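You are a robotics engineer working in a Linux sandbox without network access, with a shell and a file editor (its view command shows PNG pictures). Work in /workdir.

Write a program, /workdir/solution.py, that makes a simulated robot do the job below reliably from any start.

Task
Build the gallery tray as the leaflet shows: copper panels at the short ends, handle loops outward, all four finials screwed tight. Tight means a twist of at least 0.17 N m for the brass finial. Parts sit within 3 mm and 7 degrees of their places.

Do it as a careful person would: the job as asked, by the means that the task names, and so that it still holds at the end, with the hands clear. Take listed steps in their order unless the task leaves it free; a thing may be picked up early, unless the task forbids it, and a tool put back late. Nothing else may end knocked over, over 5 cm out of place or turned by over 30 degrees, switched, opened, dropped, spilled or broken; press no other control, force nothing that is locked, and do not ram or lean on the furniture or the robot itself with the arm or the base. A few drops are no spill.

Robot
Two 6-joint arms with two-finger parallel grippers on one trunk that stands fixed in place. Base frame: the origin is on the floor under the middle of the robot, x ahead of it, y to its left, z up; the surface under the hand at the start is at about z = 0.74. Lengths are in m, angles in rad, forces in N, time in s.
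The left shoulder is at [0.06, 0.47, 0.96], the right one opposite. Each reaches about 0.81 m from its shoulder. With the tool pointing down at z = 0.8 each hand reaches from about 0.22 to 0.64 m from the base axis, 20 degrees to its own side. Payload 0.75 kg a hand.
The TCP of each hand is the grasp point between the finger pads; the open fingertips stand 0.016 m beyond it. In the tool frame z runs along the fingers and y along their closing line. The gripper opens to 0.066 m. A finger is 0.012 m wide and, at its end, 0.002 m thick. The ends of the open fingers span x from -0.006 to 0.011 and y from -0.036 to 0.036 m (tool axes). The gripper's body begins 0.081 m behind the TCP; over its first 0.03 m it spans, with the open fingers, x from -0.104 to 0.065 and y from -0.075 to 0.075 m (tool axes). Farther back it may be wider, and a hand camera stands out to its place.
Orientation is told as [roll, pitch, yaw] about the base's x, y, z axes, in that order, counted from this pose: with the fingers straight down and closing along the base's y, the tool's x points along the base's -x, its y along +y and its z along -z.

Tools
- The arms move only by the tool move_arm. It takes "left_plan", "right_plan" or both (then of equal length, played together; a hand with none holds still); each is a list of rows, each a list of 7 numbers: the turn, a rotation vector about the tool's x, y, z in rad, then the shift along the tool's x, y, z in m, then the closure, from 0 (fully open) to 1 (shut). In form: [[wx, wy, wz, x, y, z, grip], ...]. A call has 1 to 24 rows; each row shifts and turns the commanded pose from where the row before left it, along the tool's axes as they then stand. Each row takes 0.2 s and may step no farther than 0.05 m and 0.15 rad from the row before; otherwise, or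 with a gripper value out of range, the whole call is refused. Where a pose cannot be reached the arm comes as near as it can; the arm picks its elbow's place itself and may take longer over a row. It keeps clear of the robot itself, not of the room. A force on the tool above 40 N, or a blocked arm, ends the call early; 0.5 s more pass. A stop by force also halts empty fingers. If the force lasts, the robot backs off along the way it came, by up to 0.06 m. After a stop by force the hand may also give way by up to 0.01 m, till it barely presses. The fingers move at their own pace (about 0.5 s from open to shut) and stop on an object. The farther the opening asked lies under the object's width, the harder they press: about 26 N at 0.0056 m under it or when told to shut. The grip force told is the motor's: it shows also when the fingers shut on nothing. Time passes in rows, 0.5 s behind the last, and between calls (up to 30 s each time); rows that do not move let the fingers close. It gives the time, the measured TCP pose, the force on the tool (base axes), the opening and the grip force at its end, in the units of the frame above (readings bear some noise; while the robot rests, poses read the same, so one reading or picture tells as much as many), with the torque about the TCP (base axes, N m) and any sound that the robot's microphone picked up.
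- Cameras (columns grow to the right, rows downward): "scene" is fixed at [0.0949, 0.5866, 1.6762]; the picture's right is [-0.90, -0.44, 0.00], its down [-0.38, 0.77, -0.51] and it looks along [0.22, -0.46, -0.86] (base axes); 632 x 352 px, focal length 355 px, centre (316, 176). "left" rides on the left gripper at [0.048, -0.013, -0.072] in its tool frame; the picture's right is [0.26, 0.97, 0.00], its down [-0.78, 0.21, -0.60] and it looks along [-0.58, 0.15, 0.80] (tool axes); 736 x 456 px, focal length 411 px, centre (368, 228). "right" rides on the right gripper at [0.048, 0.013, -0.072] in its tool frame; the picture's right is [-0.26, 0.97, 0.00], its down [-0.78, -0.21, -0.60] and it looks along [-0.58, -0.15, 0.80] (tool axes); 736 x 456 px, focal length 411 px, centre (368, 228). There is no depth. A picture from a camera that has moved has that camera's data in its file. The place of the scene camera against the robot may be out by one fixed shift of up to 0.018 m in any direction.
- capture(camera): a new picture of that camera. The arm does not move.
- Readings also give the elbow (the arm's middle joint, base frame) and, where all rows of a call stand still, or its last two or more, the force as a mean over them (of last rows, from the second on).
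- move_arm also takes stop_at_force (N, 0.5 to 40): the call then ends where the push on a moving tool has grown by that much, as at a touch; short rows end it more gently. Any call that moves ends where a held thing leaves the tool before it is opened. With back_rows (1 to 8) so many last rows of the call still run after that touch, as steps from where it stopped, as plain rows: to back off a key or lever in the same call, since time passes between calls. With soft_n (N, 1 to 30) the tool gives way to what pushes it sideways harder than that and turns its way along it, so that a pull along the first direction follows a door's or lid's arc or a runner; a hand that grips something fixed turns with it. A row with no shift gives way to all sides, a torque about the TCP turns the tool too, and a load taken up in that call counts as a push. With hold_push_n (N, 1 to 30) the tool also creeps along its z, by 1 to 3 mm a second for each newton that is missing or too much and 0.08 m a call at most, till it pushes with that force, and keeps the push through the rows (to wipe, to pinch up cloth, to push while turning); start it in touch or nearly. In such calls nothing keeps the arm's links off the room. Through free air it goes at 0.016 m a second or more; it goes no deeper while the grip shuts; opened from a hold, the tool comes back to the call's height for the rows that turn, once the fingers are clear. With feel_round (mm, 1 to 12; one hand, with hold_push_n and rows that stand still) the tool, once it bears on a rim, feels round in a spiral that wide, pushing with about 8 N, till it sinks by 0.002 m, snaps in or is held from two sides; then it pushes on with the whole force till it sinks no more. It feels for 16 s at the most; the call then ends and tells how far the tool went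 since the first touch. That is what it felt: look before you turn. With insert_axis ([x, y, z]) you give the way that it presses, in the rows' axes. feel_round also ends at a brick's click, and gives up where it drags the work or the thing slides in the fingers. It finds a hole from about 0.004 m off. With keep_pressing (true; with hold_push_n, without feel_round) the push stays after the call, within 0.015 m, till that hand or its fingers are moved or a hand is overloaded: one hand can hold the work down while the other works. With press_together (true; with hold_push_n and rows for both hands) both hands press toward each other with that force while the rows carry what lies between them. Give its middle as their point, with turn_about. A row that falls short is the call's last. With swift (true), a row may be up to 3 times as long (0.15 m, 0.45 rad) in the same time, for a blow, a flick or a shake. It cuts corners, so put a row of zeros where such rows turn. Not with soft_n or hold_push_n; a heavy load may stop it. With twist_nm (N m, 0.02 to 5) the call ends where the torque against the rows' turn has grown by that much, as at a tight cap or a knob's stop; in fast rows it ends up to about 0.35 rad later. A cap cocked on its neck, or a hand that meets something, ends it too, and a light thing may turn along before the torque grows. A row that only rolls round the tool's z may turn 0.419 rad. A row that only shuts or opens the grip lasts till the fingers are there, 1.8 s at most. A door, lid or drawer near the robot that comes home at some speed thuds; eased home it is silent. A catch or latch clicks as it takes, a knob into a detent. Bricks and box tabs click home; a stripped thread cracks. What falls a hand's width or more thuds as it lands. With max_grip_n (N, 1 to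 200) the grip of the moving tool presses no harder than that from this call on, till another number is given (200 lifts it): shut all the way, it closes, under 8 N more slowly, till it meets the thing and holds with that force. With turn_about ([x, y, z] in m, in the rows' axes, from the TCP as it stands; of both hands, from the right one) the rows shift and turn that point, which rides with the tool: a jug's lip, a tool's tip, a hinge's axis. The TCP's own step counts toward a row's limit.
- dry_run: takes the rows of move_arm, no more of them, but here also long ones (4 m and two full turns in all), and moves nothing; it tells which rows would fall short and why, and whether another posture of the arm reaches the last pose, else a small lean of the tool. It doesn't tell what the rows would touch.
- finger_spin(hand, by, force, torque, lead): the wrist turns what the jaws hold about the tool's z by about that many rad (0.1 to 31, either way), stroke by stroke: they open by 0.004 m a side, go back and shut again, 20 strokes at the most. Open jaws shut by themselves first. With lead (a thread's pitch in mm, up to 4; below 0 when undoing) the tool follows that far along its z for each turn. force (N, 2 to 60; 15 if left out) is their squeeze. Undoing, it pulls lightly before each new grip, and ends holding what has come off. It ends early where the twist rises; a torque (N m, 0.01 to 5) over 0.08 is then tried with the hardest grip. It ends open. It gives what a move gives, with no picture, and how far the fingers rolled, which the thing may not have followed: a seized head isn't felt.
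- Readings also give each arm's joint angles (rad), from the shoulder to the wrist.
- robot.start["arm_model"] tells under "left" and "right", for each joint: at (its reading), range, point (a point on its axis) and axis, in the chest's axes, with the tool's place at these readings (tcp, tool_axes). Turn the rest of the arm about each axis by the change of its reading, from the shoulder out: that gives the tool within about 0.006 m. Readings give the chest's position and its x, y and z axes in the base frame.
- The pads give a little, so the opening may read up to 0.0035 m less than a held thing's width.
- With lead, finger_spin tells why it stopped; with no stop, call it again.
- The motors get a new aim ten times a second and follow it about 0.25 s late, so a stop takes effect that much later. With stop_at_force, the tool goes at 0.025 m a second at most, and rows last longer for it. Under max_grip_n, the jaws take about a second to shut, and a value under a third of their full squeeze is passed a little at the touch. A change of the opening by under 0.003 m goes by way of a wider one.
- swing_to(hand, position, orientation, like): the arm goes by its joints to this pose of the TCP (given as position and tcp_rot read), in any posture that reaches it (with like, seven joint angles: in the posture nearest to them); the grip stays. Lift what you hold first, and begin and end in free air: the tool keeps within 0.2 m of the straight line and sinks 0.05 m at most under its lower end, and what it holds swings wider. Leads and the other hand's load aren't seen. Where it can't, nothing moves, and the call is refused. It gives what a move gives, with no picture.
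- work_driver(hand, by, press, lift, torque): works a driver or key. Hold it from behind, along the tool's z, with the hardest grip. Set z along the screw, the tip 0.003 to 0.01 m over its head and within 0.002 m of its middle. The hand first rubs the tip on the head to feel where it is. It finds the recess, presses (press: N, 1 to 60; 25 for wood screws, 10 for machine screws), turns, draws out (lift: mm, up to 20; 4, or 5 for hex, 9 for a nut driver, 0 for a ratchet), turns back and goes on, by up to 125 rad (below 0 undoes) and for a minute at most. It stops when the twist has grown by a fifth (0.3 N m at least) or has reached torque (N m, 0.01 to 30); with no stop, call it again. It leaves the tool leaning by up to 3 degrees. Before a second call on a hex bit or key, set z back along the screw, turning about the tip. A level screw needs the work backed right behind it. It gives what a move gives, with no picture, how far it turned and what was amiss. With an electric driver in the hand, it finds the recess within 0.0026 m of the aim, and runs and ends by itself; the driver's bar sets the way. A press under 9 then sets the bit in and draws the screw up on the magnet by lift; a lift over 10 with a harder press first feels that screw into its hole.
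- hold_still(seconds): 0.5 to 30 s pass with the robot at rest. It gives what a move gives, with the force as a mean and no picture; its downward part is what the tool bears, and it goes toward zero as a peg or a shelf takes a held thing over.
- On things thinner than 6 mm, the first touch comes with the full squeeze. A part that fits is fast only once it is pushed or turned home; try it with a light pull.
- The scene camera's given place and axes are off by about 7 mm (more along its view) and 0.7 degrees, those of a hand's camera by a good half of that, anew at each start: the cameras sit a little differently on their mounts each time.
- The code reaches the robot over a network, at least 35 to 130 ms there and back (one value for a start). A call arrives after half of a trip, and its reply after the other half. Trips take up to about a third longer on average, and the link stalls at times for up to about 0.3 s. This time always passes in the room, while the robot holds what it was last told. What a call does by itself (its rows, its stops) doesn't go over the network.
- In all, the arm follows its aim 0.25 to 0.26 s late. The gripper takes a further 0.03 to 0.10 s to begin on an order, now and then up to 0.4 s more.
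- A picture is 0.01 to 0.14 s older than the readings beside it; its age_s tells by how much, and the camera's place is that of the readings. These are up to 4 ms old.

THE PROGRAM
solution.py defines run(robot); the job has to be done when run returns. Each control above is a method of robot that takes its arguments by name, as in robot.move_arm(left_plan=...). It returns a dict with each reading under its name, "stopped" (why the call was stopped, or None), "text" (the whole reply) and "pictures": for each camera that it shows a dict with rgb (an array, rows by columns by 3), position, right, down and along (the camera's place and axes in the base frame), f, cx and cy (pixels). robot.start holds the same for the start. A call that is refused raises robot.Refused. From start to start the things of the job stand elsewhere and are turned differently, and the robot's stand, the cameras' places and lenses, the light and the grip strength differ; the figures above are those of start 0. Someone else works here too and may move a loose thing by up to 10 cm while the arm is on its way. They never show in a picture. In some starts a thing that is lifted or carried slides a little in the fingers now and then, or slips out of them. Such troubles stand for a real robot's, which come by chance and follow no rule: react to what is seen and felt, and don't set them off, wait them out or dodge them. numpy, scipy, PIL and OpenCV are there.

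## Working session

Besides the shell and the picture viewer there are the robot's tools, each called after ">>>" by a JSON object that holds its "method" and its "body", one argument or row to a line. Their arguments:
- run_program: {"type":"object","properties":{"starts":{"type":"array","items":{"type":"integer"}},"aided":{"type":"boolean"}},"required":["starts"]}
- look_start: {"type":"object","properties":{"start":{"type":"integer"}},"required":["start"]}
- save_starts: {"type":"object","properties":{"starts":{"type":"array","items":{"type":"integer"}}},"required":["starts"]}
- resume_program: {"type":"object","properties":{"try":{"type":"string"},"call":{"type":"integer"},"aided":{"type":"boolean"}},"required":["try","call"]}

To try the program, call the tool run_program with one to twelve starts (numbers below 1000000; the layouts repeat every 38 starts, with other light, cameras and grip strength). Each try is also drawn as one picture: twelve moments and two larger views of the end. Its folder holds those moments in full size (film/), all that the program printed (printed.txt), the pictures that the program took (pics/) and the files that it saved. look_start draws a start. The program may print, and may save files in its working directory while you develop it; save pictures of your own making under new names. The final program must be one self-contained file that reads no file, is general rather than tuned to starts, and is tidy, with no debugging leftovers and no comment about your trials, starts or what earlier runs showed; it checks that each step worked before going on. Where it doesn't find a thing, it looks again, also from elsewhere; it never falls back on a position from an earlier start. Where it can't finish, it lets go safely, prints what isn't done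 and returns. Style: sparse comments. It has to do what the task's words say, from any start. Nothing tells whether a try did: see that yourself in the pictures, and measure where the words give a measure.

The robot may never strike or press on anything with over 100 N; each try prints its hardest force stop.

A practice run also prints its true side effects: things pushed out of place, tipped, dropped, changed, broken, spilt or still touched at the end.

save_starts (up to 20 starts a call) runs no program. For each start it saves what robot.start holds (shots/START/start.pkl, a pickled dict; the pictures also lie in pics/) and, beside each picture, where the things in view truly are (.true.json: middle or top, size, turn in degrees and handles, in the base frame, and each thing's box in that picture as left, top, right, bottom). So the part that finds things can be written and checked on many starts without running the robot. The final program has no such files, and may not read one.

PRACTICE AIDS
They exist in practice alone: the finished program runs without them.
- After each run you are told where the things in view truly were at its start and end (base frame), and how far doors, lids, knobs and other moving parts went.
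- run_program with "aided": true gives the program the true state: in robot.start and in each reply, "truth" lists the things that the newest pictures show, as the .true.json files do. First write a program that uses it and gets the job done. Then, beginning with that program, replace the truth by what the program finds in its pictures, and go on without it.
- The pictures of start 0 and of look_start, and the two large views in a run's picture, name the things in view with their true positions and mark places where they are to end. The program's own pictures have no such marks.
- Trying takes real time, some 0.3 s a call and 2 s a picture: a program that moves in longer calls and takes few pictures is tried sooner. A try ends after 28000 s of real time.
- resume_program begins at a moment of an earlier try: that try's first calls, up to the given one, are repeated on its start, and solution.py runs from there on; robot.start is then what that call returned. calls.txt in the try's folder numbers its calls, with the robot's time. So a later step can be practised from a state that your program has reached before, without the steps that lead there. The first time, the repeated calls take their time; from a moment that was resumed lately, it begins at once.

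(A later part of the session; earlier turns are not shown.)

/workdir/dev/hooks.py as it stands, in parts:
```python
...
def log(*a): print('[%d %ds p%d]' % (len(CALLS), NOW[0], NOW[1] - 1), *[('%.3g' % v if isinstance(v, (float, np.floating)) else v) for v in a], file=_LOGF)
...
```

>>> {"method": "run_program", "body": {
  "starts": [13,15,19,20,3,1,8,6],
  "aided": true
}}

```text
start 13: the program ran to its end; ended at 1910 s after 1200 calls; force stops 0; side effects: none; picture: runs/018_start13/film.png
truly, at the start (base frame, m): oblong tray middle [0.42, 0.0, 0.777], turned -90.0 degrees; grooved post middle [0.289, 0.295, 0.76], turned 93.0 degrees; grooved post middle [0.444, 0.179, 0.76], turned -113.0 degrees; grooved post middle [0.655, 0.383, 0.76], turned 175.0 degrees; grooved post middle [0.353, 0.195, 0.76], turned -161.0 degrees; grooved post middle [0.335, 0.34, 0.76], turned 5.0 degrees; grooved post middle [0.606, 0.494, 0.76], turned 103.0 degrees; brass panel middle [0.499, 0.438, 0.772], turned -8.0 degrees; brass panel middle [0.489, 0.367, 0.772], turned -8.0 degrees; brass panel middle [0.484, 0.331, 0.772], turned -8.0 degrees; brass panel middle [0.475, 0.26, 0.772], turned -8.0 degrees; copper panel middle [0.494, 0.403, 0.772], turned -8.0 degrees; copper panel middle [0.479, 0.296, 0.772], turned -8.0 degrees; wooden rail middle [0.3, 0.04, 0.744], turned -93.0 degrees; wooden rail middle [0.59, 0.101, 0.744], turned 87.0 degrees; loop handle middle [0.368, -0.261, 0.752], turned -67.0 degrees
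truly, at the end (base frame, m): oblong tray middle [0.417, -0.003, 0.777], turned -91.0 degrees; grooved post middle [0.354, -0.002, 0.77], turned 1.0 degrees; grooved post middle [0.48, -0.003, 0.77], turned 89.0 degrees; grooved post middle [0.356, 0.123, 0.77], turned 179.0 degrees; grooved post middle [0.354, -0.127, 0.77], turned 89.0 degrees; grooved post middle [0.48, 0.122, 0.77], turned 88.0 degrees; brass panel middle [0.355, 0.061, 0.77], turned -91.0 degrees; brass panel middle [0.48, 0.06, 0.77], turned -90.0 degrees; brass panel middle [0.354, -0.065, 0.77], turned -90.0 degrees; brass panel middle [0.479, -0.066, 0.77], turned -91.0 degrees; copper panel middle [0.418, 0.123, 0.77], turned 0.0 degrees; copper panel middle [0.417, 0.012, 0.77], turned -179.0 degrees; wooden rail middle [0.354, -0.001, 0.794], turned -90.0 degrees; wooden rail middle [0.48, -0.003, 0.794], turned 90.0 degrees; loop handle middle [0.416, -0.147, 0.802], turned -91.0 degrees; loop handle middle [0.418, 0.142, 0.802], turned 90.0 degrees

start 15: the program ran to its end; ended at 1797 s after 1006 calls; force stops 0; side effects: none; picture: runs/018_start15/film.png
truly, at the start (base frame, m): oblong tray middle [0.422, 0.063, 0.777], turned -95.0 degrees; grooved post middle [0.375, 0.556, 0.76], turned 180.0 degrees; grooved post middle [0.287, 0.519, 0.76], turned 161.0 degrees; grooved post middle [0.604, 0.286, 0.76], turned -47.0 degrees; grooved post middle [0.642, 0.517, 0.76], turned -168.0 degrees; grooved post middle [0.464, 0.552, 0.76], turned -115.0 degrees; grooved post middle [0.607, 0.237, 0.76], turned -173.0 degrees; brass panel middle [0.482, 0.448, 0.772], turned -2.0 degrees; brass panel middle [0.48, 0.376, 0.772], turned -2.0 degrees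; brass panel middle [0.479, 0.34, 0.772], turned -2.0 degrees; brass panel middle [0.477, 0.268, 0.772], turned -2.0 degrees; copper panel middle [0.481, 0.412, 0.772], turned -2.0 degrees; copper panel middle [0.478, 0.304, 0.772], turned -2.0 degrees; wooden rail middle [0.29, 0.132, 0.744], turned -90.0 degrees; wooden rail middle [0.575, 0.047, 0.744], turned -79.0 degrees; loop handle middle [0.34, -0.181, 0.752], turned -119.0 degrees
truly, at the end (base frame, m): oblong tray middle [0.407, 0.048, 0.777], turned -95.0 degrees; grooved post middle [0.469, 0.043, 0.77], turned 175.0 degrees; grooved post middle [0.459, -0.082, 0.77], turned 175.0 degrees; grooved post middle [0.334, -0.071, 0.77], turned 85.0 degrees; brass panel middle [0.475, 0.105, 0.77], turned -95.0 degrees; brass panel middle [0.464, -0.019, 0.77], turned -95.0 degrees; copper panel middle [0.397, -0.076, 0.77], turned 175.0 degrees; copper panel middle [0.419, 0.173, 0.77], turned -5.0 degrees; wooden rail middle [0.345, 0.054, 0.794], turned -95.0 degrees; wooden rail middle [0.469, 0.043, 0.794], turned -95.0 degrees; loop handle middle [0.395, -0.097, 0.802], turned -95.0 degrees; loop handle middle [0.42, 0.193, 0.802], turned 85.0 degrees; brass finial middle [0.48, 0.167, 0.818], turned -45.0 degrees; brass finial middle [0.458, -0.082, 0.818], turned 135.0 degrees; brass finial middle [0.494, -0.217, 0.751], turned 120.0 degrees; brass finial middle [0.334, -0.071, 0.818], turned 13.0 degrees

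start 19: the program ran to its end; ended at 1285 s after 845 calls; force stops 0; side effects: gallery end is still touched; picture: runs/018_start19/film.png
truly, at the start (base frame, m): oblong tray middle [0.389, 0.043, 0.777], turned -92.0 degrees; grooved post middle [0.249, 0.24, 0.76], turned 72.0 degrees; grooved post middle [0.437, 0.232, 0.76], turned 65.0 degrees; grooved post middle [0.289, 0.424, 0.76], turned 54.0 degrees; grooved post middle [0.57, 0.302, 0.76], turned 148.0 degrees; grooved post middle [0.372, 0.237, 0.76], turned 71.0 degrees; grooved post middle [0.505, 0.525, 0.76], turned 71.0 degrees; brass panel middle [0.44, 0.468, 0.772], turned -7.0 degrees; brass panel middle [0.431, 0.396, 0.772], turned -7.0 degrees; brass panel middle [0.427, 0.361, 0.772], turned -7.0 degrees; brass panel middle [0.419, 0.289, 0.772], turned -7.0 degrees; copper panel middle [0.436, 0.432, 0.772], turned -7.0 degrees; copper panel middle [0.423, 0.325, 0.772], turned -7.0 degrees; wooden rail middle [0.521, 0.062, 0.744], turned -92.0 degrees; loop handle middle [0.318, -0.178, 0.752], turned -78.0 degrees; loop handle middle [0.311, -0.287, 0.752], turned -80.0 degrees
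truly, at the end (base frame, m): oblong tray middle [0.387, 0.045, 0.777], turned -92.0 degrees; grooved post middle [0.325, 0.046, 0.77], turned 0.0 degrees; grooved post middle [0.454, 0.168, 0.77], turned 84.0 degrees; grooved post middle [0.329, 0.172, 0.77], turned -1.0 degrees; grooved post middle [0.446, -0.082, 0.77], turned -97.0 degrees; grooved post middle [0.45, 0.043, 0.77], turned -2.0 degrees; brass panel middle [0.435, 0.472, 0.772], turned -7.0 degrees; brass panel middle [0.449, -0.02, 0.77], turned 89.0 degrees; brass panel middle [0.428, 0.364, 0.772], turned -7.0 degrees; brass panel middle [0.419, 0.292, 0.772], turned -7.0 degrees; copper panel middle [0.384, -0.079, 0.77], turned 178.0 degrees; copper panel middle [0.406, 0.329, 0.822], turned -6.0 degrees; wooden rail middle [0.521, 0.062, 0.744], turned -92.0 degrees; loop handle middle [0.311, -0.287, 0.752], turned -80.0 degrees; brass finial middle [0.669, -0.188, 0.754], turned 167.0 degrees; brass finial middle [0.627, -0.321, 0.754], turned -58.0 degrees

start 20: the program ran to its end; ended at 1854 s after 1144 calls; force stops 0; side effects: none; picture: runs/018_start20/film.png
truly, at the start (base frame, m): oblong tray middle [0.41, 0.009, 0.777], turned -93.0 degrees; grooved post middle [0.407, 0.273, 0.76], turned 177.0 degrees; grooved post middle [0.321, 0.358, 0.76], turned 7.0 degrees; grooved post middle [0.269, 0.222, 0.76], turned -99.0 degrees; grooved post middle [0.701, 0.379, 0.76], turned -91.0 degrees; grooved post middle [0.592, 0.388, 0.76], turned -12.0 degrees; grooved post middle [0.38, 0.511, 0.76], turned -144.0 degrees; brass panel middle [0.499, 0.376, 0.772], turned 2.0 degrees; brass panel middle [0.501, 0.304, 0.772], turned 2.0 degrees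; brass panel middle [0.502, 0.268, 0.772], turned 2.0 degrees; brass panel middle [0.504, 0.196, 0.772], turned 2.0 degrees; copper panel middle [0.5, 0.34, 0.772], turned 2.0 degrees; copper panel middle [0.503, 0.232, 0.772], turned 2.0 degrees; wooden rail middle [0.264, -0.008, 0.744], turned -96.0 degrees; wooden rail middle [0.562, 0.023, 0.744], turned -90.0 degrees; loop handle middle [0.366, -0.205, 0.752], turned -89.0 degrees
truly, at the end (base frame, m): oblong tray middle [0.407, 0.014, 0.777], turned -93.0 degrees; grooved post middle [0.352, 0.142, 0.77], turned 176.0 degrees; grooved post middle [0.47, 0.01, 0.77], turned 178.0 degrees; grooved post middle [0.463, -0.115, 0.77], turned -93.0 degrees; grooved post middle [0.345, 0.017, 0.77], turned -93.0 degrees; grooved post middle [0.477, 0.135, 0.77], turned 177.0 degrees; brass panel middle [0.493, 0.377, 0.772], turned 2.0 degrees; brass panel middle [0.474, 0.073, 0.77], turned -93.0 degrees; brass panel middle [0.342, -0.045, 0.77], turned -93.0 degrees; copper panel middle [0.415, 0.138, 0.77], turned -3.0 degrees; copper panel middle [0.4, 0.044, 0.751], turned -4.0 degrees; wooden rail middle [0.345, 0.018, 0.794], turned -93.0 degrees; wooden rail middle [0.471, 0.01, 0.794], turned -93.0 degrees; loop handle middle [0.399, -0.131, 0.802], turned -93.0 degrees; loop handle middle [0.416, 0.158, 0.802], turned 86.0 degrees; brass finial middle [0.352, 0.142, 0.818], turned 32.0 degrees

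start 3: the program did not end by itself; ended at 140 s after 88 calls; force stops 0; side effects: none; picture: runs/018_start3/film.png
truly, at the start (base frame, m): oblong tray middle [0.362, 0.023, 0.777], turned -96.0 degrees; grooved post middle [0.389, 0.212, 0.76], turned 123.0 degrees; grooved post middle [0.455, 0.236, 0.76], turned -144.0 degrees; grooved post middle [0.334, 0.344, 0.76], turned -171.0 degrees; grooved post middle [0.462, 0.558, 0.76], turned -79.0 degrees; grooved post middle [0.335, 0.46, 0.76], turned 116.0 degrees; brass panel middle [0.491, 0.467, 0.772], turned -16.0 degrees; brass panel middle [0.472, 0.398, 0.772], turned -16.0 degrees; brass panel middle [0.462, 0.363, 0.772], turned -16.0 degrees; brass panel middle [0.443, 0.294, 0.772], turned -16.0 degrees; copper panel middle [0.481, 0.432, 0.772], turned -16.0 degrees; copper panel middle [0.452, 0.328, 0.772], turned -16.0 degrees; wooden rail middle [0.207, 0.053, 0.744], turned -89.0 degrees; wooden rail middle [0.509, -0.078, 0.744], turned 94.0 degrees; loop handle middle [0.257, -0.184, 0.752], turned -87.0 degrees; loop handle middle [0.348, -0.347, 0.752], turned 172.0 degrees
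truly, at the end (base frame, m): oblong tray middle [0.362, 0.023, 0.777], turned -96.0 degrees; grooved post middle [0.389, 0.212, 0.76], turned 123.0 degrees; grooved post middle [0.455, 0.236, 0.76], turned -144.0 degrees; grooved post middle [0.334, 0.344, 0.76], turned -171.0 degrees; grooved post middle [0.462, 0.558, 0.76], turned -79.0 degrees; grooved post middle [0.198, 0.442, 0.76], turned 142.0 degrees; grooved post middle [0.335, 0.46, 0.76], turned 116.0 degrees; brass panel middle [0.491, 0.467, 0.772], turned -16.0 degrees; brass panel middle [0.472, 0.398, 0.772], turned -16.0 degrees; brass panel middle [0.462, 0.363, 0.772], turned -16.0 degrees; brass panel middle [0.443, 0.294, 0.772], turned -16.0 degrees; copper panel middle [0.481, 0.432, 0.772], turned -16.0 degrees; copper panel middle [0.452, 0.328, 0.772], turned -16.0 degrees; wooden rail middle [0.509, -0.078, 0.744], turned 94.0 degrees; loop handle middle [0.257, -0.184, 0.752], turned -87.0 degrees; loop handle middle [0.348, -0.347, 0.752], turned 172.0 degrees

start 1: the program ran to its end; ended at 1028 s after 650 calls; force stops 0; side effects: none; picture: runs/018_start1/film.png
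truly, at the start (base frame, m): oblong tray middle [0.454, -0.104, 0.777], turned -91.0 degrees; grooved post middle [0.448, 0.128, 0.76], turned -115.0 degrees; grooved post middle [0.691, 0.244, 0.76], turned 83.0 degrees; grooved post middle [0.301, 0.331, 0.76], turned 147.0 degrees; grooved post middle [0.446, 0.32, 0.76], turned -121.0 degrees; grooved post middle [0.446, 0.371, 0.76], turned -10.0 degrees; grooved post middle [0.348, 0.08, 0.76], turned 78.0 degrees; brass panel middle [0.535, 0.31, 0.772], turned 0.0 degrees; brass panel middle [0.535, 0.238, 0.772], turned 0.0 degrees; brass panel middle [0.535, 0.202, 0.772], turned 0.0 degrees; brass panel middle [0.535, 0.13, 0.772], turned 0.0 degrees; copper panel middle [0.535, 0.274, 0.772], turned 0.0 degrees; copper panel middle [0.535, 0.166, 0.772], turned 0.0 degrees; wooden rail middle [0.295, -0.076, 0.744], turned -91.0 degrees; wooden rail middle [0.605, -0.065, 0.744], turned -83.0 degrees; loop handle middle [0.414, -0.334, 0.752], turned 74.0 degrees
truly, at the end (base frame, m): oblong tray middle [0.442, -0.147, 0.777], turned -117.0 degrees; grooved post middle [0.498, -0.175, 0.77], turned -117.0 degrees; grooved post middle [0.33, -0.231, 0.77], turned -117.0 degrees; grooved post middle [0.387, -0.119, 0.77], turned -117.0 degrees; grooved post middle [0.443, -0.008, 0.77], turned 153.0 degrees; grooved post middle [0.554, -0.064, 0.77], turned 153.0 degrees; grooved post middle [0.441, -0.287, 0.77], turned -27.0 degrees; brass panel middle [0.47, -0.231, 0.77], turned -117.0 degrees; brass panel middle [0.536, 0.234, 0.772], turned 0.0 degrees; brass panel middle [0.415, -0.063, 0.77], turned -117.0 degrees; brass panel middle [0.536, 0.126, 0.772], turned 0.0 degrees; copper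 panel middle [0.386, -0.259, 0.77], turned 153.0 degrees; copper panel middle [0.499, -0.036, 0.77], turned -27.0 degrees; wooden rail middle [0.4, -0.126, 0.794], turned -110.0 degrees; wooden rail middle [0.605, -0.065, 0.744], turned -83.0 degrees; loop handle middle [0.414, -0.334, 0.752], turned 74.0 degrees

start 8: the program ran to its end; ended at 1450 s after 912 calls; force stops 0; side effects: none; picture: runs/018_start8/film.png
truly, at the start (base frame, m): oblong tray middle [0.37, 0.05, 0.777], turned -90.0 degrees; grooved post middle [0.676, 0.207, 0.76], turned 30.0 degrees; grooved post middle [0.334, 0.39, 0.76], turned -120.0 degrees; grooved post middle [0.235, 0.458, 0.76], turned -27.0 degrees; grooved post middle [0.32, 0.283, 0.76], turned 80.0 degrees; grooved post middle [0.242, 0.232, 0.76], turned -94.0 degrees; grooved post middle [0.243, 0.522, 0.76], turned 2.0 degrees; brass panel middle [0.434, 0.448, 0.772], turned -2.0 degrees; brass panel middle [0.431, 0.376, 0.772], turned -2.0 degrees; brass panel middle [0.43, 0.34, 0.772], turned -2.0 degrees; brass panel middle [0.428, 0.269, 0.772], turned -2.0 degrees; copper panel middle [0.433, 0.412, 0.772], turned -2.0 degrees; copper panel middle [0.429, 0.304, 0.772], turned -2.0 degrees; wooden rail middle [0.222, 0.069, 0.744], turned -80.0 degrees; wooden rail middle [0.523, 0.115, 0.744], turned 89.0 degrees; loop handle middle [0.281, -0.171, 0.752], turned -89.0 degrees
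truly, at the end (base frame, m): oblong tray middle [0.385, 0.045, 0.777], turned -94.0 degrees; grooved post middle [0.438, -0.084, 0.77], turned -4.0 degrees; grooved post middle [0.313, -0.075, 0.77], turned 86.0 degrees; brass panel middle [0.442, -0.022, 0.77], turned 86.0 degrees; brass panel middle [0.451, 0.104, 0.77], turned -94.0 degrees; copper panel middle [0.375, -0.08, 0.77], turned 176.0 degrees; copper panel middle [0.393, 0.17, 0.77], turned -4.0 degrees; wooden rail middle [0.322, 0.049, 0.794], turned -94.0 degrees; wooden rail middle [0.448, 0.04, 0.794], turned 86.0 degrees; loop handle middle [0.374, -0.099, 0.802], turned -94.0 degrees; loop handle middle [0.394, 0.189, 0.802], turned 86.0 degrees; brass finial middle [0.438, -0.084, 0.818], turned 44.0 degrees; brass finial middle [0.456, 0.165, 0.818], turned -130.0 degrees; brass finial middle [0.313, -0.075, 0.818], turned -51.0 degrees; panel rack middle [0.431, 0.358, 0.751], turned -92.0 degrees

start 6: the program ran to its end; ended at 1610 s after 974 calls; force stops 0; side effects: none; picture: runs/018_start6/film.png
truly, at the start (base frame, m): oblong tray middle [0.373, 0.003, 0.777], turned -90.0 degrees; grooved post middle [0.235, 0.47, 0.76], turned -168.0 degrees; grooved post middle [0.326, 0.474, 0.76], turned 47.0 degrees; grooved post middle [0.532, 0.29, 0.76], turned -63.0 degrees; grooved post middle [0.51, 0.188, 0.76], turned 120.0 degrees; grooved post middle [0.431, 0.515, 0.76], turned 87.0 degrees; grooved post middle [0.266, 0.202, 0.76], turned -128.0 degrees; brass panel middle [0.43, 0.42, 0.772], turned 2.0 degrees; brass panel middle [0.432, 0.348, 0.772], turned 2.0 degrees; brass panel middle [0.433, 0.312, 0.772], turned 2.0 degrees; brass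 panel middle [0.435, 0.24, 0.772], turned 2.0 degrees; copper panel middle [0.431, 0.384, 0.772], turned 2.0 degrees; copper panel middle [0.434, 0.276, 0.772], turned 2.0 degrees; wooden rail middle [0.21, 0.08, 0.744], turned -94.0 degrees; wooden rail middle [0.524, 0.02, 0.744], turned -76.0 degrees; loop handle middle [0.26, -0.247, 0.752], turned -148.0 degrees
truly, at the end (base frame, m): oblong tray middle [0.373, 0.004, 0.777], turned -89.0 degrees; grooved post middle [0.313, -0.122, 0.77], turned -89.0 degrees; grooved post middle [0.307, 0.128, 0.77], turned 1.0 degrees; grooved post middle [0.31, 0.003, 0.77], turned -179.0 degrees; grooved post middle [0.435, 0.006, 0.77], turned 1.0 degrees; grooved post middle [0.432, 0.131, 0.77], turned -88.0 degrees; brass panel middle [0.435, 0.068, 0.77], turned -89.0 degrees; brass panel middle [0.309, 0.065, 0.77], turned -89.0 degrees; brass panel middle [0.312, -0.061, 0.77], turned -89.0 degrees; brass panel middle [0.437, -0.056, 0.77], turned -89.0 degrees; copper panel middle [0.377, -0.12, 0.77], turned 2.0 degrees; copper panel middle [0.37, 0.129, 0.77], turned 2.0 degrees; wooden rail middle [0.31, 0.004, 0.794], turned -89.0 degrees; wooden rail middle [0.435, 0.006, 0.794], turned -89.0 degrees; loop handle middle [0.37, 0.149, 0.802], turned 91.0 degrees; loop handle middle [0.376, -0.139, 0.802], turned -89.0 degrees
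```

```bash
cd /workdir/runs; for s in 13 15 19 20 3 1 8 6; do echo == $s; grep -E 'TROUBLE|CRASH|END|PULL|RELAY|SLIDE|leaflet|Error|Failed|NOT SEEN|found' 018_start$s/log.txt | cut -c1-170; done; cat 018_start3/printed.txt | tail; tail -3 018_start3/log.txt
```

```text
== 13
[92 143s p42] leaflet (array([652.6,  91.9]), np.float64(2.0)) 23 {'post': 0, 'brass panel': 0, 'copper panel': 0, 'rail': 0, 'handle': 0, 'finial': 0}
[154 261s p54] TROUBLE stopped in row 3 (left hand): the held thing left the tool; the commanded pose is now the measured one
[160 267s p56]     found 1.57 [453.  215.2 749.9] 4.54e-10
[232 378s p70] MOVE post 6.98 left [453.  215.2 749.9] [400. -90. 750.] -45 11 RELAY 
[239 389s p72]     NOT SEEN CLOSE
[279 462s p79] MOVE brass panel 3.68 left [472.6 256.7 771.5] [354.9  59.5 750.1] 0 0 RELAY 
[433 681s p109] MOVE copper panel 4.21 left [479.1 292.1 771.3] [416.3  -2.6 750.1] -20 7 RELAY 
[470 739s p116] TROUBLE the copper panel is not in the fingers
[614 986s p169]     found 0.859 [514.7  58.4 771.5] 1
[614 986s p169] MOVE copper panel 4.46 left [514.7  58.4 771.5] [416.6  -2.7 749.9] 20 -16 RELAY 
[620 994s p171]     NOT SEEN CLOSE
[623 998s p171] TROUBLE the copper panel is not in the fingers
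[710 1142s p207] TROUBLE a copper panel is nowhere to be seen
[769 1227s p220]     NOT SEEN CLOSE
[772 1231s p220] TROUBLE the handle is not in the fingers
[778 1239s p222]     found 1.55 [ 454.9 -242.2  750.9] 1
[801 1270s p227] MOVE handle 3.39 right [ 332.  -455.6  750.6] [280.  30. 740.] 0 0 RELAY 
[993 1558s p257] MOVE finial 5.51 right [ 664.2 -301.5  753.9] [280.  90. 740.] 15 -1 RELAY 
[1095 1725s p274] MOVE finial 5.63 right [ 635.7 -187.4  753.8] [280. 120. 740.] 30 -3 RELAY 
[1200 1910s p292] END {'copper panel': 1}
== 15
[90 147s p41] leaflet (array([656.2,  61.8]), np.float64(-4.0)) 22 {'post': 0, 'brass panel': 0, 'copper panel': 0, 'rail': 0, 'handle': 0, 'finial': 0}
[101 165s p43] TROUBLE stopped in row 7 (left hand): the held thing left the tool; the commanded pose is now the measured one
[109 180s p46]     found 1.58 [430.3 567.2 750. ] 6.95e-10
[291 514s p81] TROUBLE the post does not go in
[448 794s p111] TROUBLE the brass panel does not go in
[656 1139s p153] MOVE handle 4.59 right [ 364.7 -385.7  750.4] [ 310. -120.  740.] 0 0 RELAY 
[699 1220s p162] PULL [ -3.1 -29.8   0. ] handle 0.0989 right
[881 1558s p189] MOVE finial 4.62 right [ 450.7 -229.8  753.9] [280.   0. 740.] 0 0 RELAY 
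[891 1577s p191] TROUBLE the finial is not in the fingers
[896 1583s p193]     found 1.11 [ 823.2 -158.9  752. ] 5.43e-06
[896 1583s p193] MOVE finial 4.6 right [ 508.7 -145.8  753.9] [280.   0. 740.] 0 0 RELAY 
[1005 1786s p211] TROUBLE a finial or its place is out of reach
[1005 1786s p211] TROUBLE a finial or its place is out of reach
[1006 1796s p211] END {'finial': 1}
== 19
[90 144s p41] leaflet (array([559.6,  71. ]), np.float64(0.0)) 22 {'post': 0, 'brass panel': 0, 'copper panel': 0, 'rail': 0, 'handle': 0, 'finial': 0}
[308 511s p82] TROUBLE the brass panel does not go in
[420 679s p102] TROUBLE the brass panel does not go in
[517 820s p118] TROUBLE the brass panel does not go in
[658 1024s p141] TROUBLE the copper panel does not go in
[734 1128s p154] TROUBLE the copper panel does not go in
[806 1227s p167] TROUBLE the copper panel does not go in
[845 1284s p174] CRASH Traceback (most recent call last):
    raise Failed(f"the {part.shape.name} does not go in")
<run_path>.Failed: the copper panel does not go in
    raise Failed(f"the {part.shape.name} does not go in")
<run_path>.Failed: the copper panel does not go in
[845 1284s p174] END {'brass panel': 3, 'copper panel': 1, 'rail': 2, 'handle': 2, 'finial': 4}
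== 20
[90 139s p42] leaflet (array([ 666. , -142.3]), np.float64(14.0)) 23 {'post': 0, 'brass panel': 0, 'copper panel': 0, 'rail': 0, 'handle': 0, 'finial': 0}
[219 374s p67] MOVE post 3.53 left [277.4 217.8 760. ] [310.   0. 740.] 0 0 RELAY 
[403 662s p102] TROUBLE the brass panel does not go in
[482 781s p115] TROUBLE the brass panel does not go in
[556 893s p127] TROUBLE the brass panel does not go in
[569 913s p130] MOVE copper panel 4.1 left [511.9 225.  771.3] [413.8   6.  750.4] 10 -1 RELAY 
[606 967s p137] TROUBLE the copper panel is not in the fingers
[613 982s p139]     found 1.15 [373.2  41.2 752.4] 4.01e-09
[638 1016s p144] TROUBLE a copper panel or its place is out of reach
[638 1016s p144] TROUBLE a copper panel or its place is out of reach
[668 1061s p151]     NOT SEEN CLOSE
[671 1065s p151] TROUBLE the fingers do not get down to the rail
[679 1080s p153] TROUBLE the left arm fell short
[681 1082s p153] MOVE rail 6.03 left [587.3  15.6 743.6] [475.8   3.1 790.1] 30 -103  ('SLIDE', 'left', array([ 2.1, -3.7, -9.1]), -124, array([-15.,  80.,   0.]))
[740 1175s p165] MOVE handle 3.43 right [ 345.4 -390.4  751. ] [280. -30. 740.] 0 0 RELAY 
[946 1516s p200] MOVE finial 4.58 right [ 469.9 -283.1  754. ] [280.  30. 740.] 0 0 RELAY 
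[1043 1676s p215] MOVE finial 4.83 right [ 557.2 -179.3  754. ] [280.  90. 740.] 15 -1 RELAY 
[1144 1853s p232] END {'brass panel': 1, 'copper panel': 1}
== 3
== 1
[94 145s p43] leaflet (array([690.7, -51.6]), np.float64(6.0)) 24 {'post': 0, 'brass panel': 0, 'copper panel': 0, 'rail': 0, 'handle': 0, 'finial': 0}
[157 269s p55] TROUBLE stopped in row 9 (left hand): the held thing left the tool; the commanded pose is now the measured one
[163 276s p57]     found 1.7 [305.  328.1 759.9] 1
[251 426s p74] MOVE post 4.87 left [692.5 246.6 759.9] [385. -60. 750.] 30 -3 RELAY 
[295 498s p83] MOVE brass panel 3.76 left [536.9 312.1 771.3] [393.6 -38.1 750.1] 20 -1 RELAY 
[345 571s p93] MOVE brass panel 4.87 left [537.2 204.4 771.5] [393.9 -38.2 750. ] 20 -1 RELAY 
[381 627s p100] TROUBLE stopped in row 7 (right hand): the held thing left the tool; the commanded pose is now the measured one
[387 634s p102]     found 0.883 [715.9  78.4 741.4] -6.6e-06
[387 634s p102] MOVE brass panel 3.69 left [537.1 132.2 771.2] [393.8 -37.8 750.4] 20 -1 RELAY 
[436 711s p111] TROUBLE the brass panel does not go in
[455 739s p115] MOVE brass panel 3.68 left [536.6 132.2 771.3] [394.2 -37.9 749.7] 20 -1 RELAY 
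[504 810s p124] TROUBLE the brass panel does not go in
[517 829s p127] MOVE copper panel 5.85 left [538.4 276.5 771.5] [457.4  23.7 749.9] 20 -1 RELAY 
[637 1005s p150] PULL [-60.   1.   0.] rail 0.501 right
[645 1021s p150] TROUBLE the right arm fell short
[650 1028s p151] CRASH Traceback (most recent call last):
    raise Failed(self.reply["stopped"] or f"the {self.name} arm fell short")
<run_path>.Failed: the right arm fell short
    raise Failed(self.reply["stopped"] or f"the {self.name} arm fell short")
<run_path>.Failed: stopped in row 7 (right hand): the held thing left the tool; the commanded pose is now the measured one
[650 1028s p151] END {'brass panel': 3, 'rail': 1, 'handle': 2, 'finial': 4}
== 8
[94 149s p43] leaflet (array([610.4, -67.4]), np.float64(-4.0)) 24 {'post': 0, 'brass panel': 0, 'copper panel': 0, 'rail': 0, 'handle': 0, 'finial': 0}
[351 559s p96]     NOT SEEN CLOSE
[424 665s p110] PULL [15.  -0.1  0. ] rail 0.617 left
[437 684s p111] MOVE rail 10.6 left [222.3  66.6 744.1] [315.3  48.1 790.2] -20 -93  ('SLIDE', 'right', array([-3.7,  2.1, -9.1]), 0, array([15.,  0.,  0.]))
[450 711s p113] PULL [15.  -0.7  0. ] rail 1.01 left
[464 736s p114] MOVE rail 7.21 right [231.5  69.8 744. ] [322.1  47.5 790.3] 30 -103  ('SLIDE', 'left', array([-3.7, -2.1, -9.1]), 0, array([15., 80.,  0.]))
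[525 836s p125] TROUBLE the rail does not go in
[584 918s p138] MOVE handle 6.28 right [ 334.3 -313.3  750.9] [265. 120. 740.] 20 -1 RELAY 
[803 1257s p173] MOVE finial 6.34 right [ 397.  -140.6  753.9] [250.  30. 740.] -15 6 RELAY 
[805 1266s p174] TROUBLE a finial is not where it was
[809 1274s p176]     found 0.934 [ 665.8 -147.   752. ] 1.6e-09
[809 1274s p176] MOVE finial 5.07 right [497.8 -99.4 753.9] [250.  60. 740.] 15 -1 RELAY 
[911 1439s p193] TROUBLE a finial or its place is out of reach
[911 1439s p193] TROUBLE a finial or its place is out of reach
[912 1450s p193] END {'finial': 1}
== 6
[92 140s p43] leaflet (array([614.2, -15.7]), np.float64(-6.0)) 24 {'post': 0, 'brass panel': 0, 'copper panel': 0, 'rail': 0, 'handle': 0, 'finial': 0}
[238 409s p71] MOVE post 3.48 left [441.7 515.9 759.9] [265. -30. 740.] 0 0 RELAY 
[381 633s p101] MOVE copper panel 3.64 left [440.7 385.  771.5] [379.    4.6 750.6] 10 -1 RELAY 
[479 776s p121] MOVE rail 5.28 left [217.8  82.  744.5] [316.6   4.5 790. ] -20 -93  ('SLIDE', 'left', array([-3. , -3. , -9.1]), 1, array([45., 80.,  0.]))
[481 784s p122] TROUBLE a rail is not where it was
[486 797s p124]     found 1.41 [217.8  82.  745. ] 1
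[486 797s p124] MOVE rail 5.27 left [217.8  82.  745. ] [316.6   4.5 790. ] -20 -93  ('SLIDE', 'left', array([-3.7, -2.1, -9.1]), 0, array([ 45., -40.,   0.]))
[546 901s p136] MOVE handle 7.15 right [ 264.7 -244.6  751. ] [385.  30. 750.] 10 -16 RELAY 
[791 1299s p178] MOVE finial 5.01 right [ 401.3 -196.   753.9] [235.   0. 740.] -15 6 RELAY 
[874 1434s p191] MOVE finial 4.77 right [ 531.  -318.8  754. ] [250. -30. 740.] 0 0 RELAY 
[974 1609s p208] END {}
[39 74s p17] calibrated 17 36.6 [ 359.    21.8 1456.9] [ -9.1  -7.3   5.   25.7   5.  -33. ] [  5.5 -10.5   0.6 -19.2  16.5 -29. ]
[44 86s p19]   reply move_arm {'right hand out of reach, approached as far as the arm can': "row 14 (row 14: the arm would meet the robot's body; short by 0.006 m and 0.0 rad)"}
[87 139s p40]   reply move_arm {'left hand out of reach, approached as far as the arm can': "row 7 (row 7: the arm would meet the robot's body; short by 0.009 m and 0.105 rad)"}
```

```bash
cd /workdir/runs; ls -la 018_start3; cat 018_start3/printed.txt; tail -3 018_start3/calls.txt; free -m; cat /sys/fs/cgroup/memory.max /sys/fs/cgroup/memory.peak /sys/fs/cgroup/memory.events 2>/dev/null; dmesg 2>/dev/null | tail -5
```

```text
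total 4528
drwxr-xr-x  4 agent agent    4096 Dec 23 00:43 .
drwxr-xr-x 46 agent agent    4096 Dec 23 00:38 ..
-rw-r--r--  1 agent agent 3001087 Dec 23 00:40 calls.pkl
-rw-r--r--  1 agent agent    1647 Jan  1  1970 calls.txt
drwxr-xr-x  2 agent agent    4096 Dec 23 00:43 film
-rw-r--r--  1 agent agent 1398517 Jan  1  1970 film.png
-rw-r--r--  1 agent agent     487 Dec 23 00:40 log.txt
drwxr-xr-x  2 agent agent    4096 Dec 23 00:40 pics
-rw-r--r--  1 agent agent       0 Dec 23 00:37 printed.txt
-rw-r--r--  1 agent agent  116164 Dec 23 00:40 shots.pkl
-rw-r--r--  1 agent agent   83232 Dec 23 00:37 solution.py
86 137.3 s capture
87 139.5 s move_arm
88 140.0 s capture
               total        used        free      shared  buff/cache   available
Mem:            3984         346        3590          13         275        3638
Swap:              0           0           0
```

View /workdir/runs/018_start6/film.png

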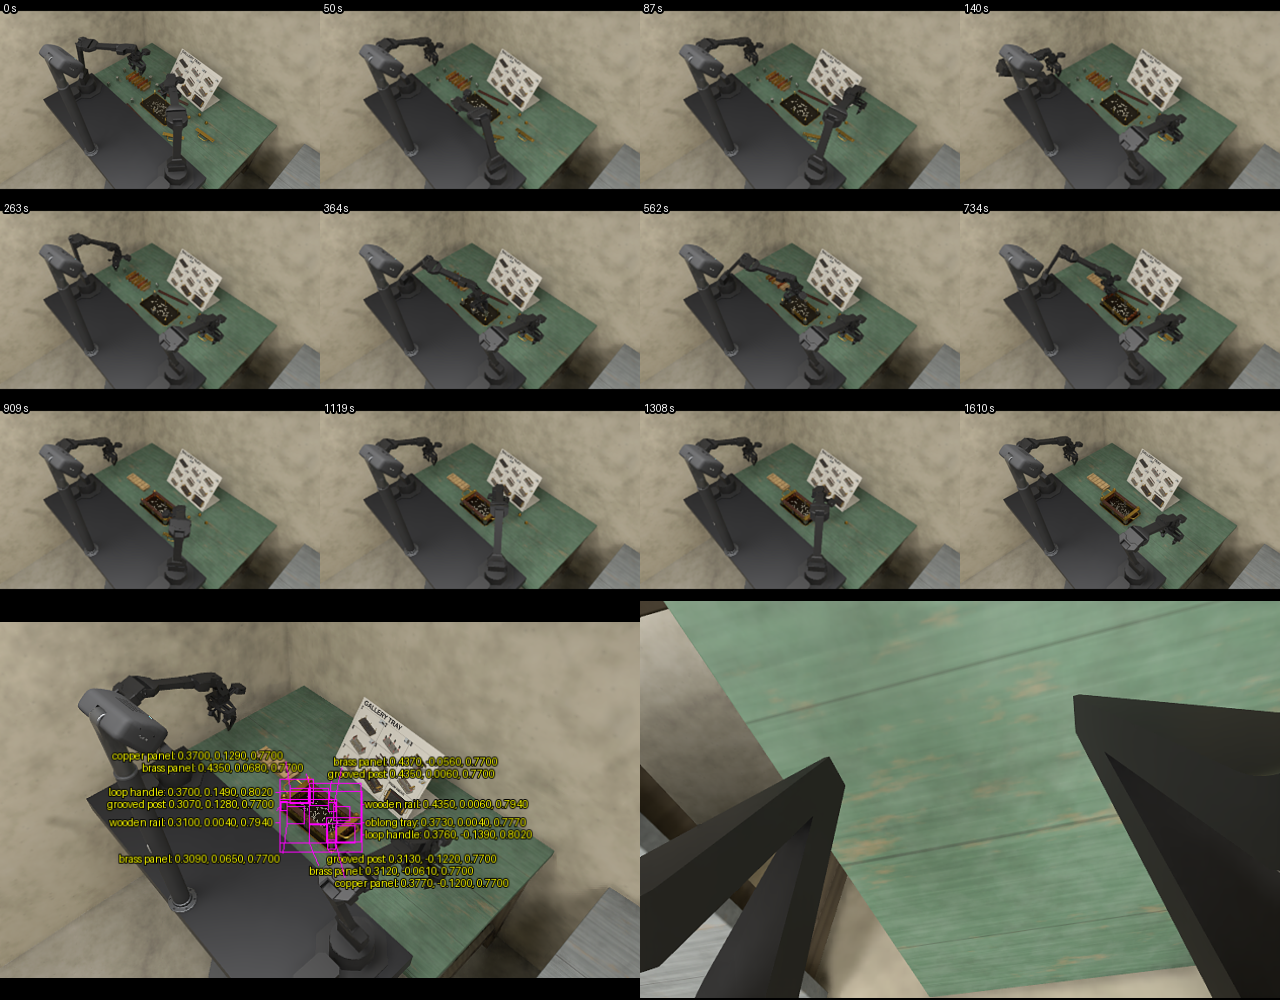

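```bash
cd /workdir/runs; cat > ../tmp/lg.sh <<'EOF'
#!/bin/bash
# lg.sh RUN from to
awk -v a=$2 -v b=$3 '{n=substr($1,2)+0; if ($1 ~ /^\[/ && n>=a && n<=b) print}' /workdir/runs/$1/log.txt | grep -v -E "${4:-ease}" | sed -E 's/ +/ /g; s/\[ /[/g; s/ \]/]/g; s/([0-9])\.([] ])/\1\2/g' | cut -c1-${W:-200}
EOF
chmod +x ../tmp/lg.sh; ../tmp/lg.sh 018_start19 236 345; cat ../dev/show.py
```

```text
[236 393s p70] thread 65 -4.51 [-0.5 -1] [-0.8 -0.7 1.2]
[237 398s p70] thread 38 -3.48 [-0.1 -1.1] [1.1 -1.8 1.1]
[241 402s p71] load 79 0.752 [-2.2 -9.1 -2 -0 -0 0] [5.6 5 4.4 0.1 0.1 0.2]
[241 402s p71] tray 4 0.5 [0 0 0.1 0 -0.4 -0] [1 1 15 2.5 0.3 0.5]
[243 407s p71] thread 65 -6.75 [-0.4 -0.3] [0.7 -1.1 0.2]
[244 412s p71] thread 38 -5.22 [-0.9 -0.6] [-0.7 -0.6 0.7]
[245 413s p71] sink 22 26.2 [-0.8 -0.7] [-0.3 0.2 2.3]
[246 414s p71] sink 9 11.3 [-0.7 -0.7] [-1.4 0.7 0.5]
[247 415s p71] sink -2 2.1 [-0.5 -0.6] [-0.4 0.6 2.1]
[247 415s p71] seated 2.1 [-0.6 -0.7] [-0.4 0.6 2.1]
[251 420s p72] tray 233 0.761 [0.4 0.4 -1.5 0.7 0.8 0.9] [0.9 1 1.5 0.1 0.1 0.2]
[251 420s p72] part 66 0.653 0.92 [-0 0 -14.6 -0.4 -0.3 -0.2]
[251 420s p72] MOVE brass panel 1.09 left [428.7 399.8 771.5] [449.5 -16.6 750.8] -20 7 
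[253 425s p73] part 76 0.844 0.945 [-0 -0 -2.1 0.3 0 0]
[257 428s p74] part 74 0.925 0.94 [0 0 1.6 0.1 -0.1 -0.1]
[259 432s p74] at grasp [1.6 -3.6 0.5 0.7 1.4 -0.2]
[260 433s p74] gap 2 [3.4 5.4 1.4 1.2 0.2 3.2]
[263 439s p75] load 18 0.5 [1.2 -3.1 -0.4 0.2 0.1 -0.4] [9.3 51.6 8.2 2.4 0.3 1.7]
[263 439s p75] tray 122 0.381 [-0.4 0.8 0.1 -0.7 -0.3 0.4] [1 0.9 2.1 0.3 0.1 0.2]
[265 444s p76] tray 424 0.763 [0.4 0.3 0.9 -0.1 0.3 0.2] [0.9 0.9 0.7 0.1 0.1 0.2]
[269 451s p77] load 24 0.667 [1.9 -20.8 5.9 -0.4 0.2 0.7] [9.3 48.7 7.4 2.4 0.2 1.6]
[269 451s p77] tray 126 0.436 [1.1 0.1 2.2 -0 -0.7 0.8] [0.9 1 0.8 0.1 0.1 0.2]
[271 457s p77] thread 40 -4.22 [-0.3 -0.7] [-0.6 0.4 4.2]
[275 460s p78] load 26 0.722 [1.5 5.7 -8.6 0.6 0 -0.9] [9.3 47 7.2 2.4 0.2 1.5]
[275 460s p78] tray 118 0.414 [1.1 0.2 2.7 -0 -0.6 1.2] [1 0.9 1.3 0.1 0.1 0.2]
[277 466s p78] thread 40 -6.53 [-1.6 -1.3] [0.1 -2 3.8]
[278 467s p78] sink 24 31.2 [-0.6 -1.9] [-0.9 -0.6 3.6]
[282 470s p79] load 28 0.8 [3.2 -38.9 -8.6 -0.1 0.1 0.3] [9.2 46.3 7.1 2.4 0.2 1.5]
[282 470s p79] tray 111 0.391 [1.1 0.3 1.5 -0.4 -0.6 0.9] [1 1 1.2 0.1 0.1 0.2]
[284 476s p79] thread 40 -7.55 [0.2 -2] [-4.2 3.1 2.5]
[285 477s p79] sink 24 29.9 [0.5 -2.7] [-1.6 -0.2 3.9]
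[289 480s p80] load 29 0.806 [2.3 -19.8 -4.4 -0.1 0.1 0.3] [9.2 45.7 7.1 2.3 0.2 1.6]
[289 480s p80] tray 110 0.374 [0.5 0.6 2.7 -0.1 -0.8 0.8] [1 1 1.5 0.1 0.1 0.2]
[291 486s p80] thread 40 -6.05 [0.6 -0.8] [-0.6 -0.7 1.4]
[292 487s p80] sink 24 29.4 [1.1 -1.3] [-1.7 0.1 4.4]
[293 488s p80] sink 11 21.4 [1.6 -2.6] [-2.6 3.3 9.2]
[297 492s p81] load 26 0.788 [5.4 -92.5 -12.7 -0.1 0.2 0.4] [9.2 45.5 7.3 2.3 0.2 1.6]
[297 492s p81] tray 123 0.421 [0.9 0.4 3.1 -0.1 -0.4 0.9] [0.9 0.9 1.1 0.1 0.1 0.2]
[299 498s p81] thread 40 -2.67 [0.8 0.2] [-1.3 1.1 -0.3]
[303 501s p82] load 40 0.8 [-1.1 -55.1 5.6 -0.3 0 0.3] [8.8 39 7.2 2.1 0.2 1.6]
[303 501s p82] tray 140 0.47 [0.9 0.8 -0.6 -0 -0.7 1.6] [0.9 0.9 1.3 0.1 0.1 0.2]
[305 506s p82] thread 40 -5.49 [0.5 0.3] [-1.2 0.2 0.8]
[306 507s p82] sink 24 28.2 [1.3 1.3] [-1.3 2.5 4]
[307 509s p82] sink 11 16.8 [1.8 -0.2] [-2.9 1 4.2]
[308 511s p82] TROUBLE the brass panel does not go in
[311 516s p83] load 35 0.854 [8.3 -84 -18.6 0.1 0.2 0.2] [8.9 48 8 2.1 0.2 1.7]
[311 516s p83] tray 0 0 [0 0 0 0 0 0] [1 1 15 2.5 2.5 0.5]
[314 519s p84] load 36 0.857 [0.1 -15.1 1.4 -0.3 0 0.3] [8.8 46.3 8.5 2 0.3 1.8]
[314 519s p84] tray 0 0 [0 0 0 0 0 0] [1 1 15 2.5 2.5 0.5]
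[316 525s p84] thread 10 -1.97 [3.8 -0.3] [-0.1 0 8.9]
[320 528s p85] load 34 0.81 [-1.4 14 3 -0 -0 -0] [8.8 46.2 8.6 2 0.3 1.8]
[320 528s p85] tray 0 0 [0 0 0 0 0 0] [1 1 15 2.5 2.5 0.5]
[322 533s p85] thread 10 -3.9 [0.8 0.2] [-2.2 0.3 7.6]
[326 537s p86] load 31 0.705 [-1.2 12.9 2.5 0 -0 -0.1] [8.8 46.7 8.5 2 0.3 1.8]
[326 537s p86] tray 0 0 [0 0 0 0 0 0] [1 1 15 2.5 2.5 0.5]
[328 542s p86] thread 10 -5.71 [0.7 0.1] [0.3 0.7 7.9]
[329 543s p86] sink -2 2.23 [2 0.3] [0 0.5 9.1]
[329 543s p86] seated 2.23 [2 0.2] [0 0.5 9.1]
[333 548s p87] tray 54 0.947 [-0 -0.5 2.5 -0.7 0.1 -0.3] [1 0.9 4.3 0.3 1.1 0.4]
[333 548s p87] part 98 0.662 0.945 [0 -0 -8.5 6.9 0.6 -0.5]
[333 548s p87] MOVE brass panel 1.13 left [429 399.7 771.5] [450.2 -17.2 749.5] -20 7 
[335 550s p88] part 87 0.845 0.955 [0 0 -10.8 7.7 0.4 -0]
[339 554s p89] part 74 0.925 0.94 [-0 0 2.1 -0 -0.1 -0.1]
[341 557s p89] at grasp [-0 1.8 1.9 -0.7 0.3 0.4]
[342 558s p89] gap 2 [2.3 1.7 1 -1 -0.4 0.6]
[345 564s p90] load 17 0.486 [2 -8.1 -2.2 0.3 0.2 -0.6] [9.4 51.9 8.2 2.4 0.3 1.7]
[345 564s p90] tray 115 0.361 [-0.3 0.2 -1.7 0.2 0.4 0.1] [1 1 2.2 0.2 0.1 0.2]
exec(open('dev/off.py').read())
ims=[];sc=float(os.environ.get('SC',1))
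for a in sys.argv[1:]:
    if not a.lstrip('-').isdigit(): S=shots(glob.glob('runs/*'+a)[-1]);continue
    s=S[int(a)];p=mkpic(s);im=np.ascontiguousarray(p.rgb[:,:,::-1])
    if s['scene'] and not os.environ.get('RAW'):
        W,P=s['scene'];L=[(TRAY,W,(255,0,255))]+[(SH[n],T,(0,0,255)) for n,T,_ in P]+([(SH[s['held']],p.tcp@s['hold'],(255,255,0))] if s['held'] else []);B=[b for sh,T,_ in L for b in sh.solid(T)]
        for sh,T,c in L:
            e=facing(p,T,sh.edges if c[0]!=255 or sh not in PANELS else np.vstack([sh.edges,sh.flowers]),B);e=e[p.at(p.clear,p.pixels(apply(T,e[:,:3])))];draw(p,T,e[::1 if c[1] else 2],im,c)
    cv2.putText(im,'%s %s %s'%(a,s['tag'],s['h']),(5,450),0,.6,(0,255,255),2);ims.append(cv2.resize(im,None,fx=sc,fy=sc,interpolation=cv2.INTER_AREA if sc<1 else cv2.INTER_CUBIC))
n=max(1,int(2.05/sc));cv2.imwrite('tmp/a.png',vs([hs(ims[i:i+n]) for i in range(0,len(ims),n)]))
```

```bash
cd /workdir; export OMP_NUM_THREADS=1; cat dev/off.py; python dev/show.py 018_start19 76 77 80 82
```

```text
import pickle,sys,glob,os
exec(''.join(open(f).read() for f in sorted(glob.glob('/workdir/src/*.py'))))
np.set_printoptions(precision=2, suppress=True, linewidth=200)
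class FakeArm:
    def __init__(s,name): s.name=name; s.side=1 if name=='left' else -1
    def true_pose(s,q): return s.tcp
    lens=410.9,np.array([367.5,227.5]),np.array([736,456])
def mkpic(s):
    a=FakeArm(s['h']);a.q=s['q'];a.gap=s['gap'];a.tcp=s['tcp'];a.eye=inv(s['tcp'])@s['camera'];a.cast=s.get('cast',np.zeros(2))
    p=Picture(dict(rgb=cv2.imdecode(s['png'],1) if 'png' in s else cv2.imread(s['file'])[:,:,::-1].copy(),f=410.9,cx=368,cy=228),a);p.tag=s['tag'];p.truth=s.get('truth');return p
def rect(p,F,half,cell,step=0.005):
    im=np.ascontiguousarray(p.from_above(p.rgb,F,half,cell)[:,:,::-1]); o=im.copy()
    for ax in (0,1):
        n=int(half[ax]/step)
        for k in range(-n,n+1):
            c=int(round((k*step+half[ax])/cell))
            if ax==0: cv2.line(o,(c,0),(c,9999),(0,0,255),1); cv2.putText(im,'%g'%round(k*step*1e3,1),(c+1,10),0,.35,(255,255,0),1);cv2.putText(o,'%g'%round(k*step*1e3,1),(c+1,10),0,.35,(255,255,0),1)
            else: cv2.line(o,(0,c),(9999,c),(0,0,255),1); cv2.putText(im,'%g'%round(k*step*1e3,1),(0,c-1),0,.35,(255,255,0),1);cv2.putText(o,'%g'%round(k*step*1e3,1),(0,c-1),0,.35,(255,255,0),1)
    return cv2.addWeighted(im,.7,o,.3,0)
def hs(ims):
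    H=max(i.shape[0] for i in ims); return np.hstack([np.pad(i,((0,H-i.shape[0]),(0,2),(0,0))) for i in ims])
def vs(ims):
    H=max(i.shape[1] for i in ims); return np.vstack([np.pad(i,((0,2),(0,H-i.shape[1]),(0,0))) for i in ims])
def ray(p,uv): d=p.camera[:3,:3]@np.r_[(np.array(uv)-p.centre)/p.f,1]; return p.camera[:3,3],d/norm(d)
def tri(obs):
    A=np.zeros((3,3));b=np.zeros(3)
    for p,uv in obs:
        o,d=ray(p,uv);M=np.eye(3)-np.outer(d,d);A+=M;b+=M@o
    X=np.linalg.solve(A,b);return X,[norm(np.cross(X-ray(p,uv)[0],ray(p,uv)[1]))*1e3 for p,uv in obs]
def onz(p,uv,z): o,d=ray(p,uv); return o+d*(z-o[2])/d[2]
def calls(run):
    f=open(run+'/calls.pkl','rb');o=[]
    while 1:
        try:o.append(pickle.load(f))
        except Exception:return o
class FakeRobot:
    def __init__(s,start): s.start=start
def draw(p,T,edges,im=None,col=(0,0,255),sc=1):
    if im is None: im=cv2.resize(np.ascontiguousarray(p.rgb[:,:,::-1]),None,fx=sc,fy=sc,interpolation=cv2.INTER_CUBIC)
    for u in p.project(apply(inv(p.camera)@T,edges[:,:3])):
        if abs(u).max()<3000: cv2.circle(im,tuple(np.round(((u+.5)*sc-.5)*16).astype(int)),14,col,-1,cv2.LINE_AA,4)
    return im
SH={s.name:s for s in SLOTS}
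def shots(run):
    f=open(run+'/shots.pkl','rb');o=[]
    while 1:
        try:o.append(pickle.load(f))
        except Exception:break
    F=sorted([g for g in glob.glob(run+'/pics/*.png') if 'scene' not in g and int(os.path.basename(g).split('_')[0])],key=lambda g:int(os.path.basename(g).split('_')[0]))
    for s,g in zip(o,F[-len(o):] if len(F)>len(o)+1 or os.path.exists(run+'/film.png') else F): s['file']=g
    return o
def log(*a): print(*a)
def load(run):
    d=pickle.load(open(run+'/scene.pkl','rb'));R=FakeRobot(pickle.load(open(run+'/calls.pkl','rb')));arms=[Arm(R,'left'),Arm(R,'right')]
    for i,a in enumerate(arms): a.calibrate(d['x'][18*i:18*i+18])
    sc=Scene(d['tray']);sc.leaflet=d['leaflet'];sc.rack=d['rack']
    for n,T,s in d['parts']: sc.parts.append(Part(SH[n],T));sc.parts[-1].score=s;sc.footing=np.vstack([sc.footing,apply(T,SH[n].corners)])
    return arms,sc
def top(sc,truth=(),k=400):
    im=np.full((int(.7*k),int(1.4*k),3),255,np.uint8);px=lambda P:np.c_[(.7-P[:,1])*k,(.82-P[:,0])*k].astype(np.int32);C=grid(*[(-1000,1000)]*3)
    def bx(b,col): cv2.polylines(im,[cv2.convexHull(px(apply(b[0],C*b[1])))],True,col,1)
    for b in PLATFORM+sc.rack+TRAY.solid(sc.tray): bx(b,(90,90,90))
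    T,h=sc.leaflet;cv2.polylines(im,[px(apply(T,[(-.1,h[1],-.1),(-.1,-h[1],-.1),(-.1,-h[1],.2),(-.1,h[1],.2)]))],True,(200,0,200),1)
    for p in sc.parts:
        for b in p.shape.solid(p.pose): bx(b,{'steel':(255,0,0),'brass':(0,160,200),'copper':(0,0,255),'wood':(0,60,100)}[p.shape.colour])
        cv2.putText(im,'%.1f'%getattr(p,'score',0),tuple(px(p.middle[None])[0]+[5,-3]),0,.3,(0,0,0),1)
    for t in truth: cv2.circle(im,tuple(px(np.array([t['centre']]))[0]),2,(0,200,0),-1)
    return im
```

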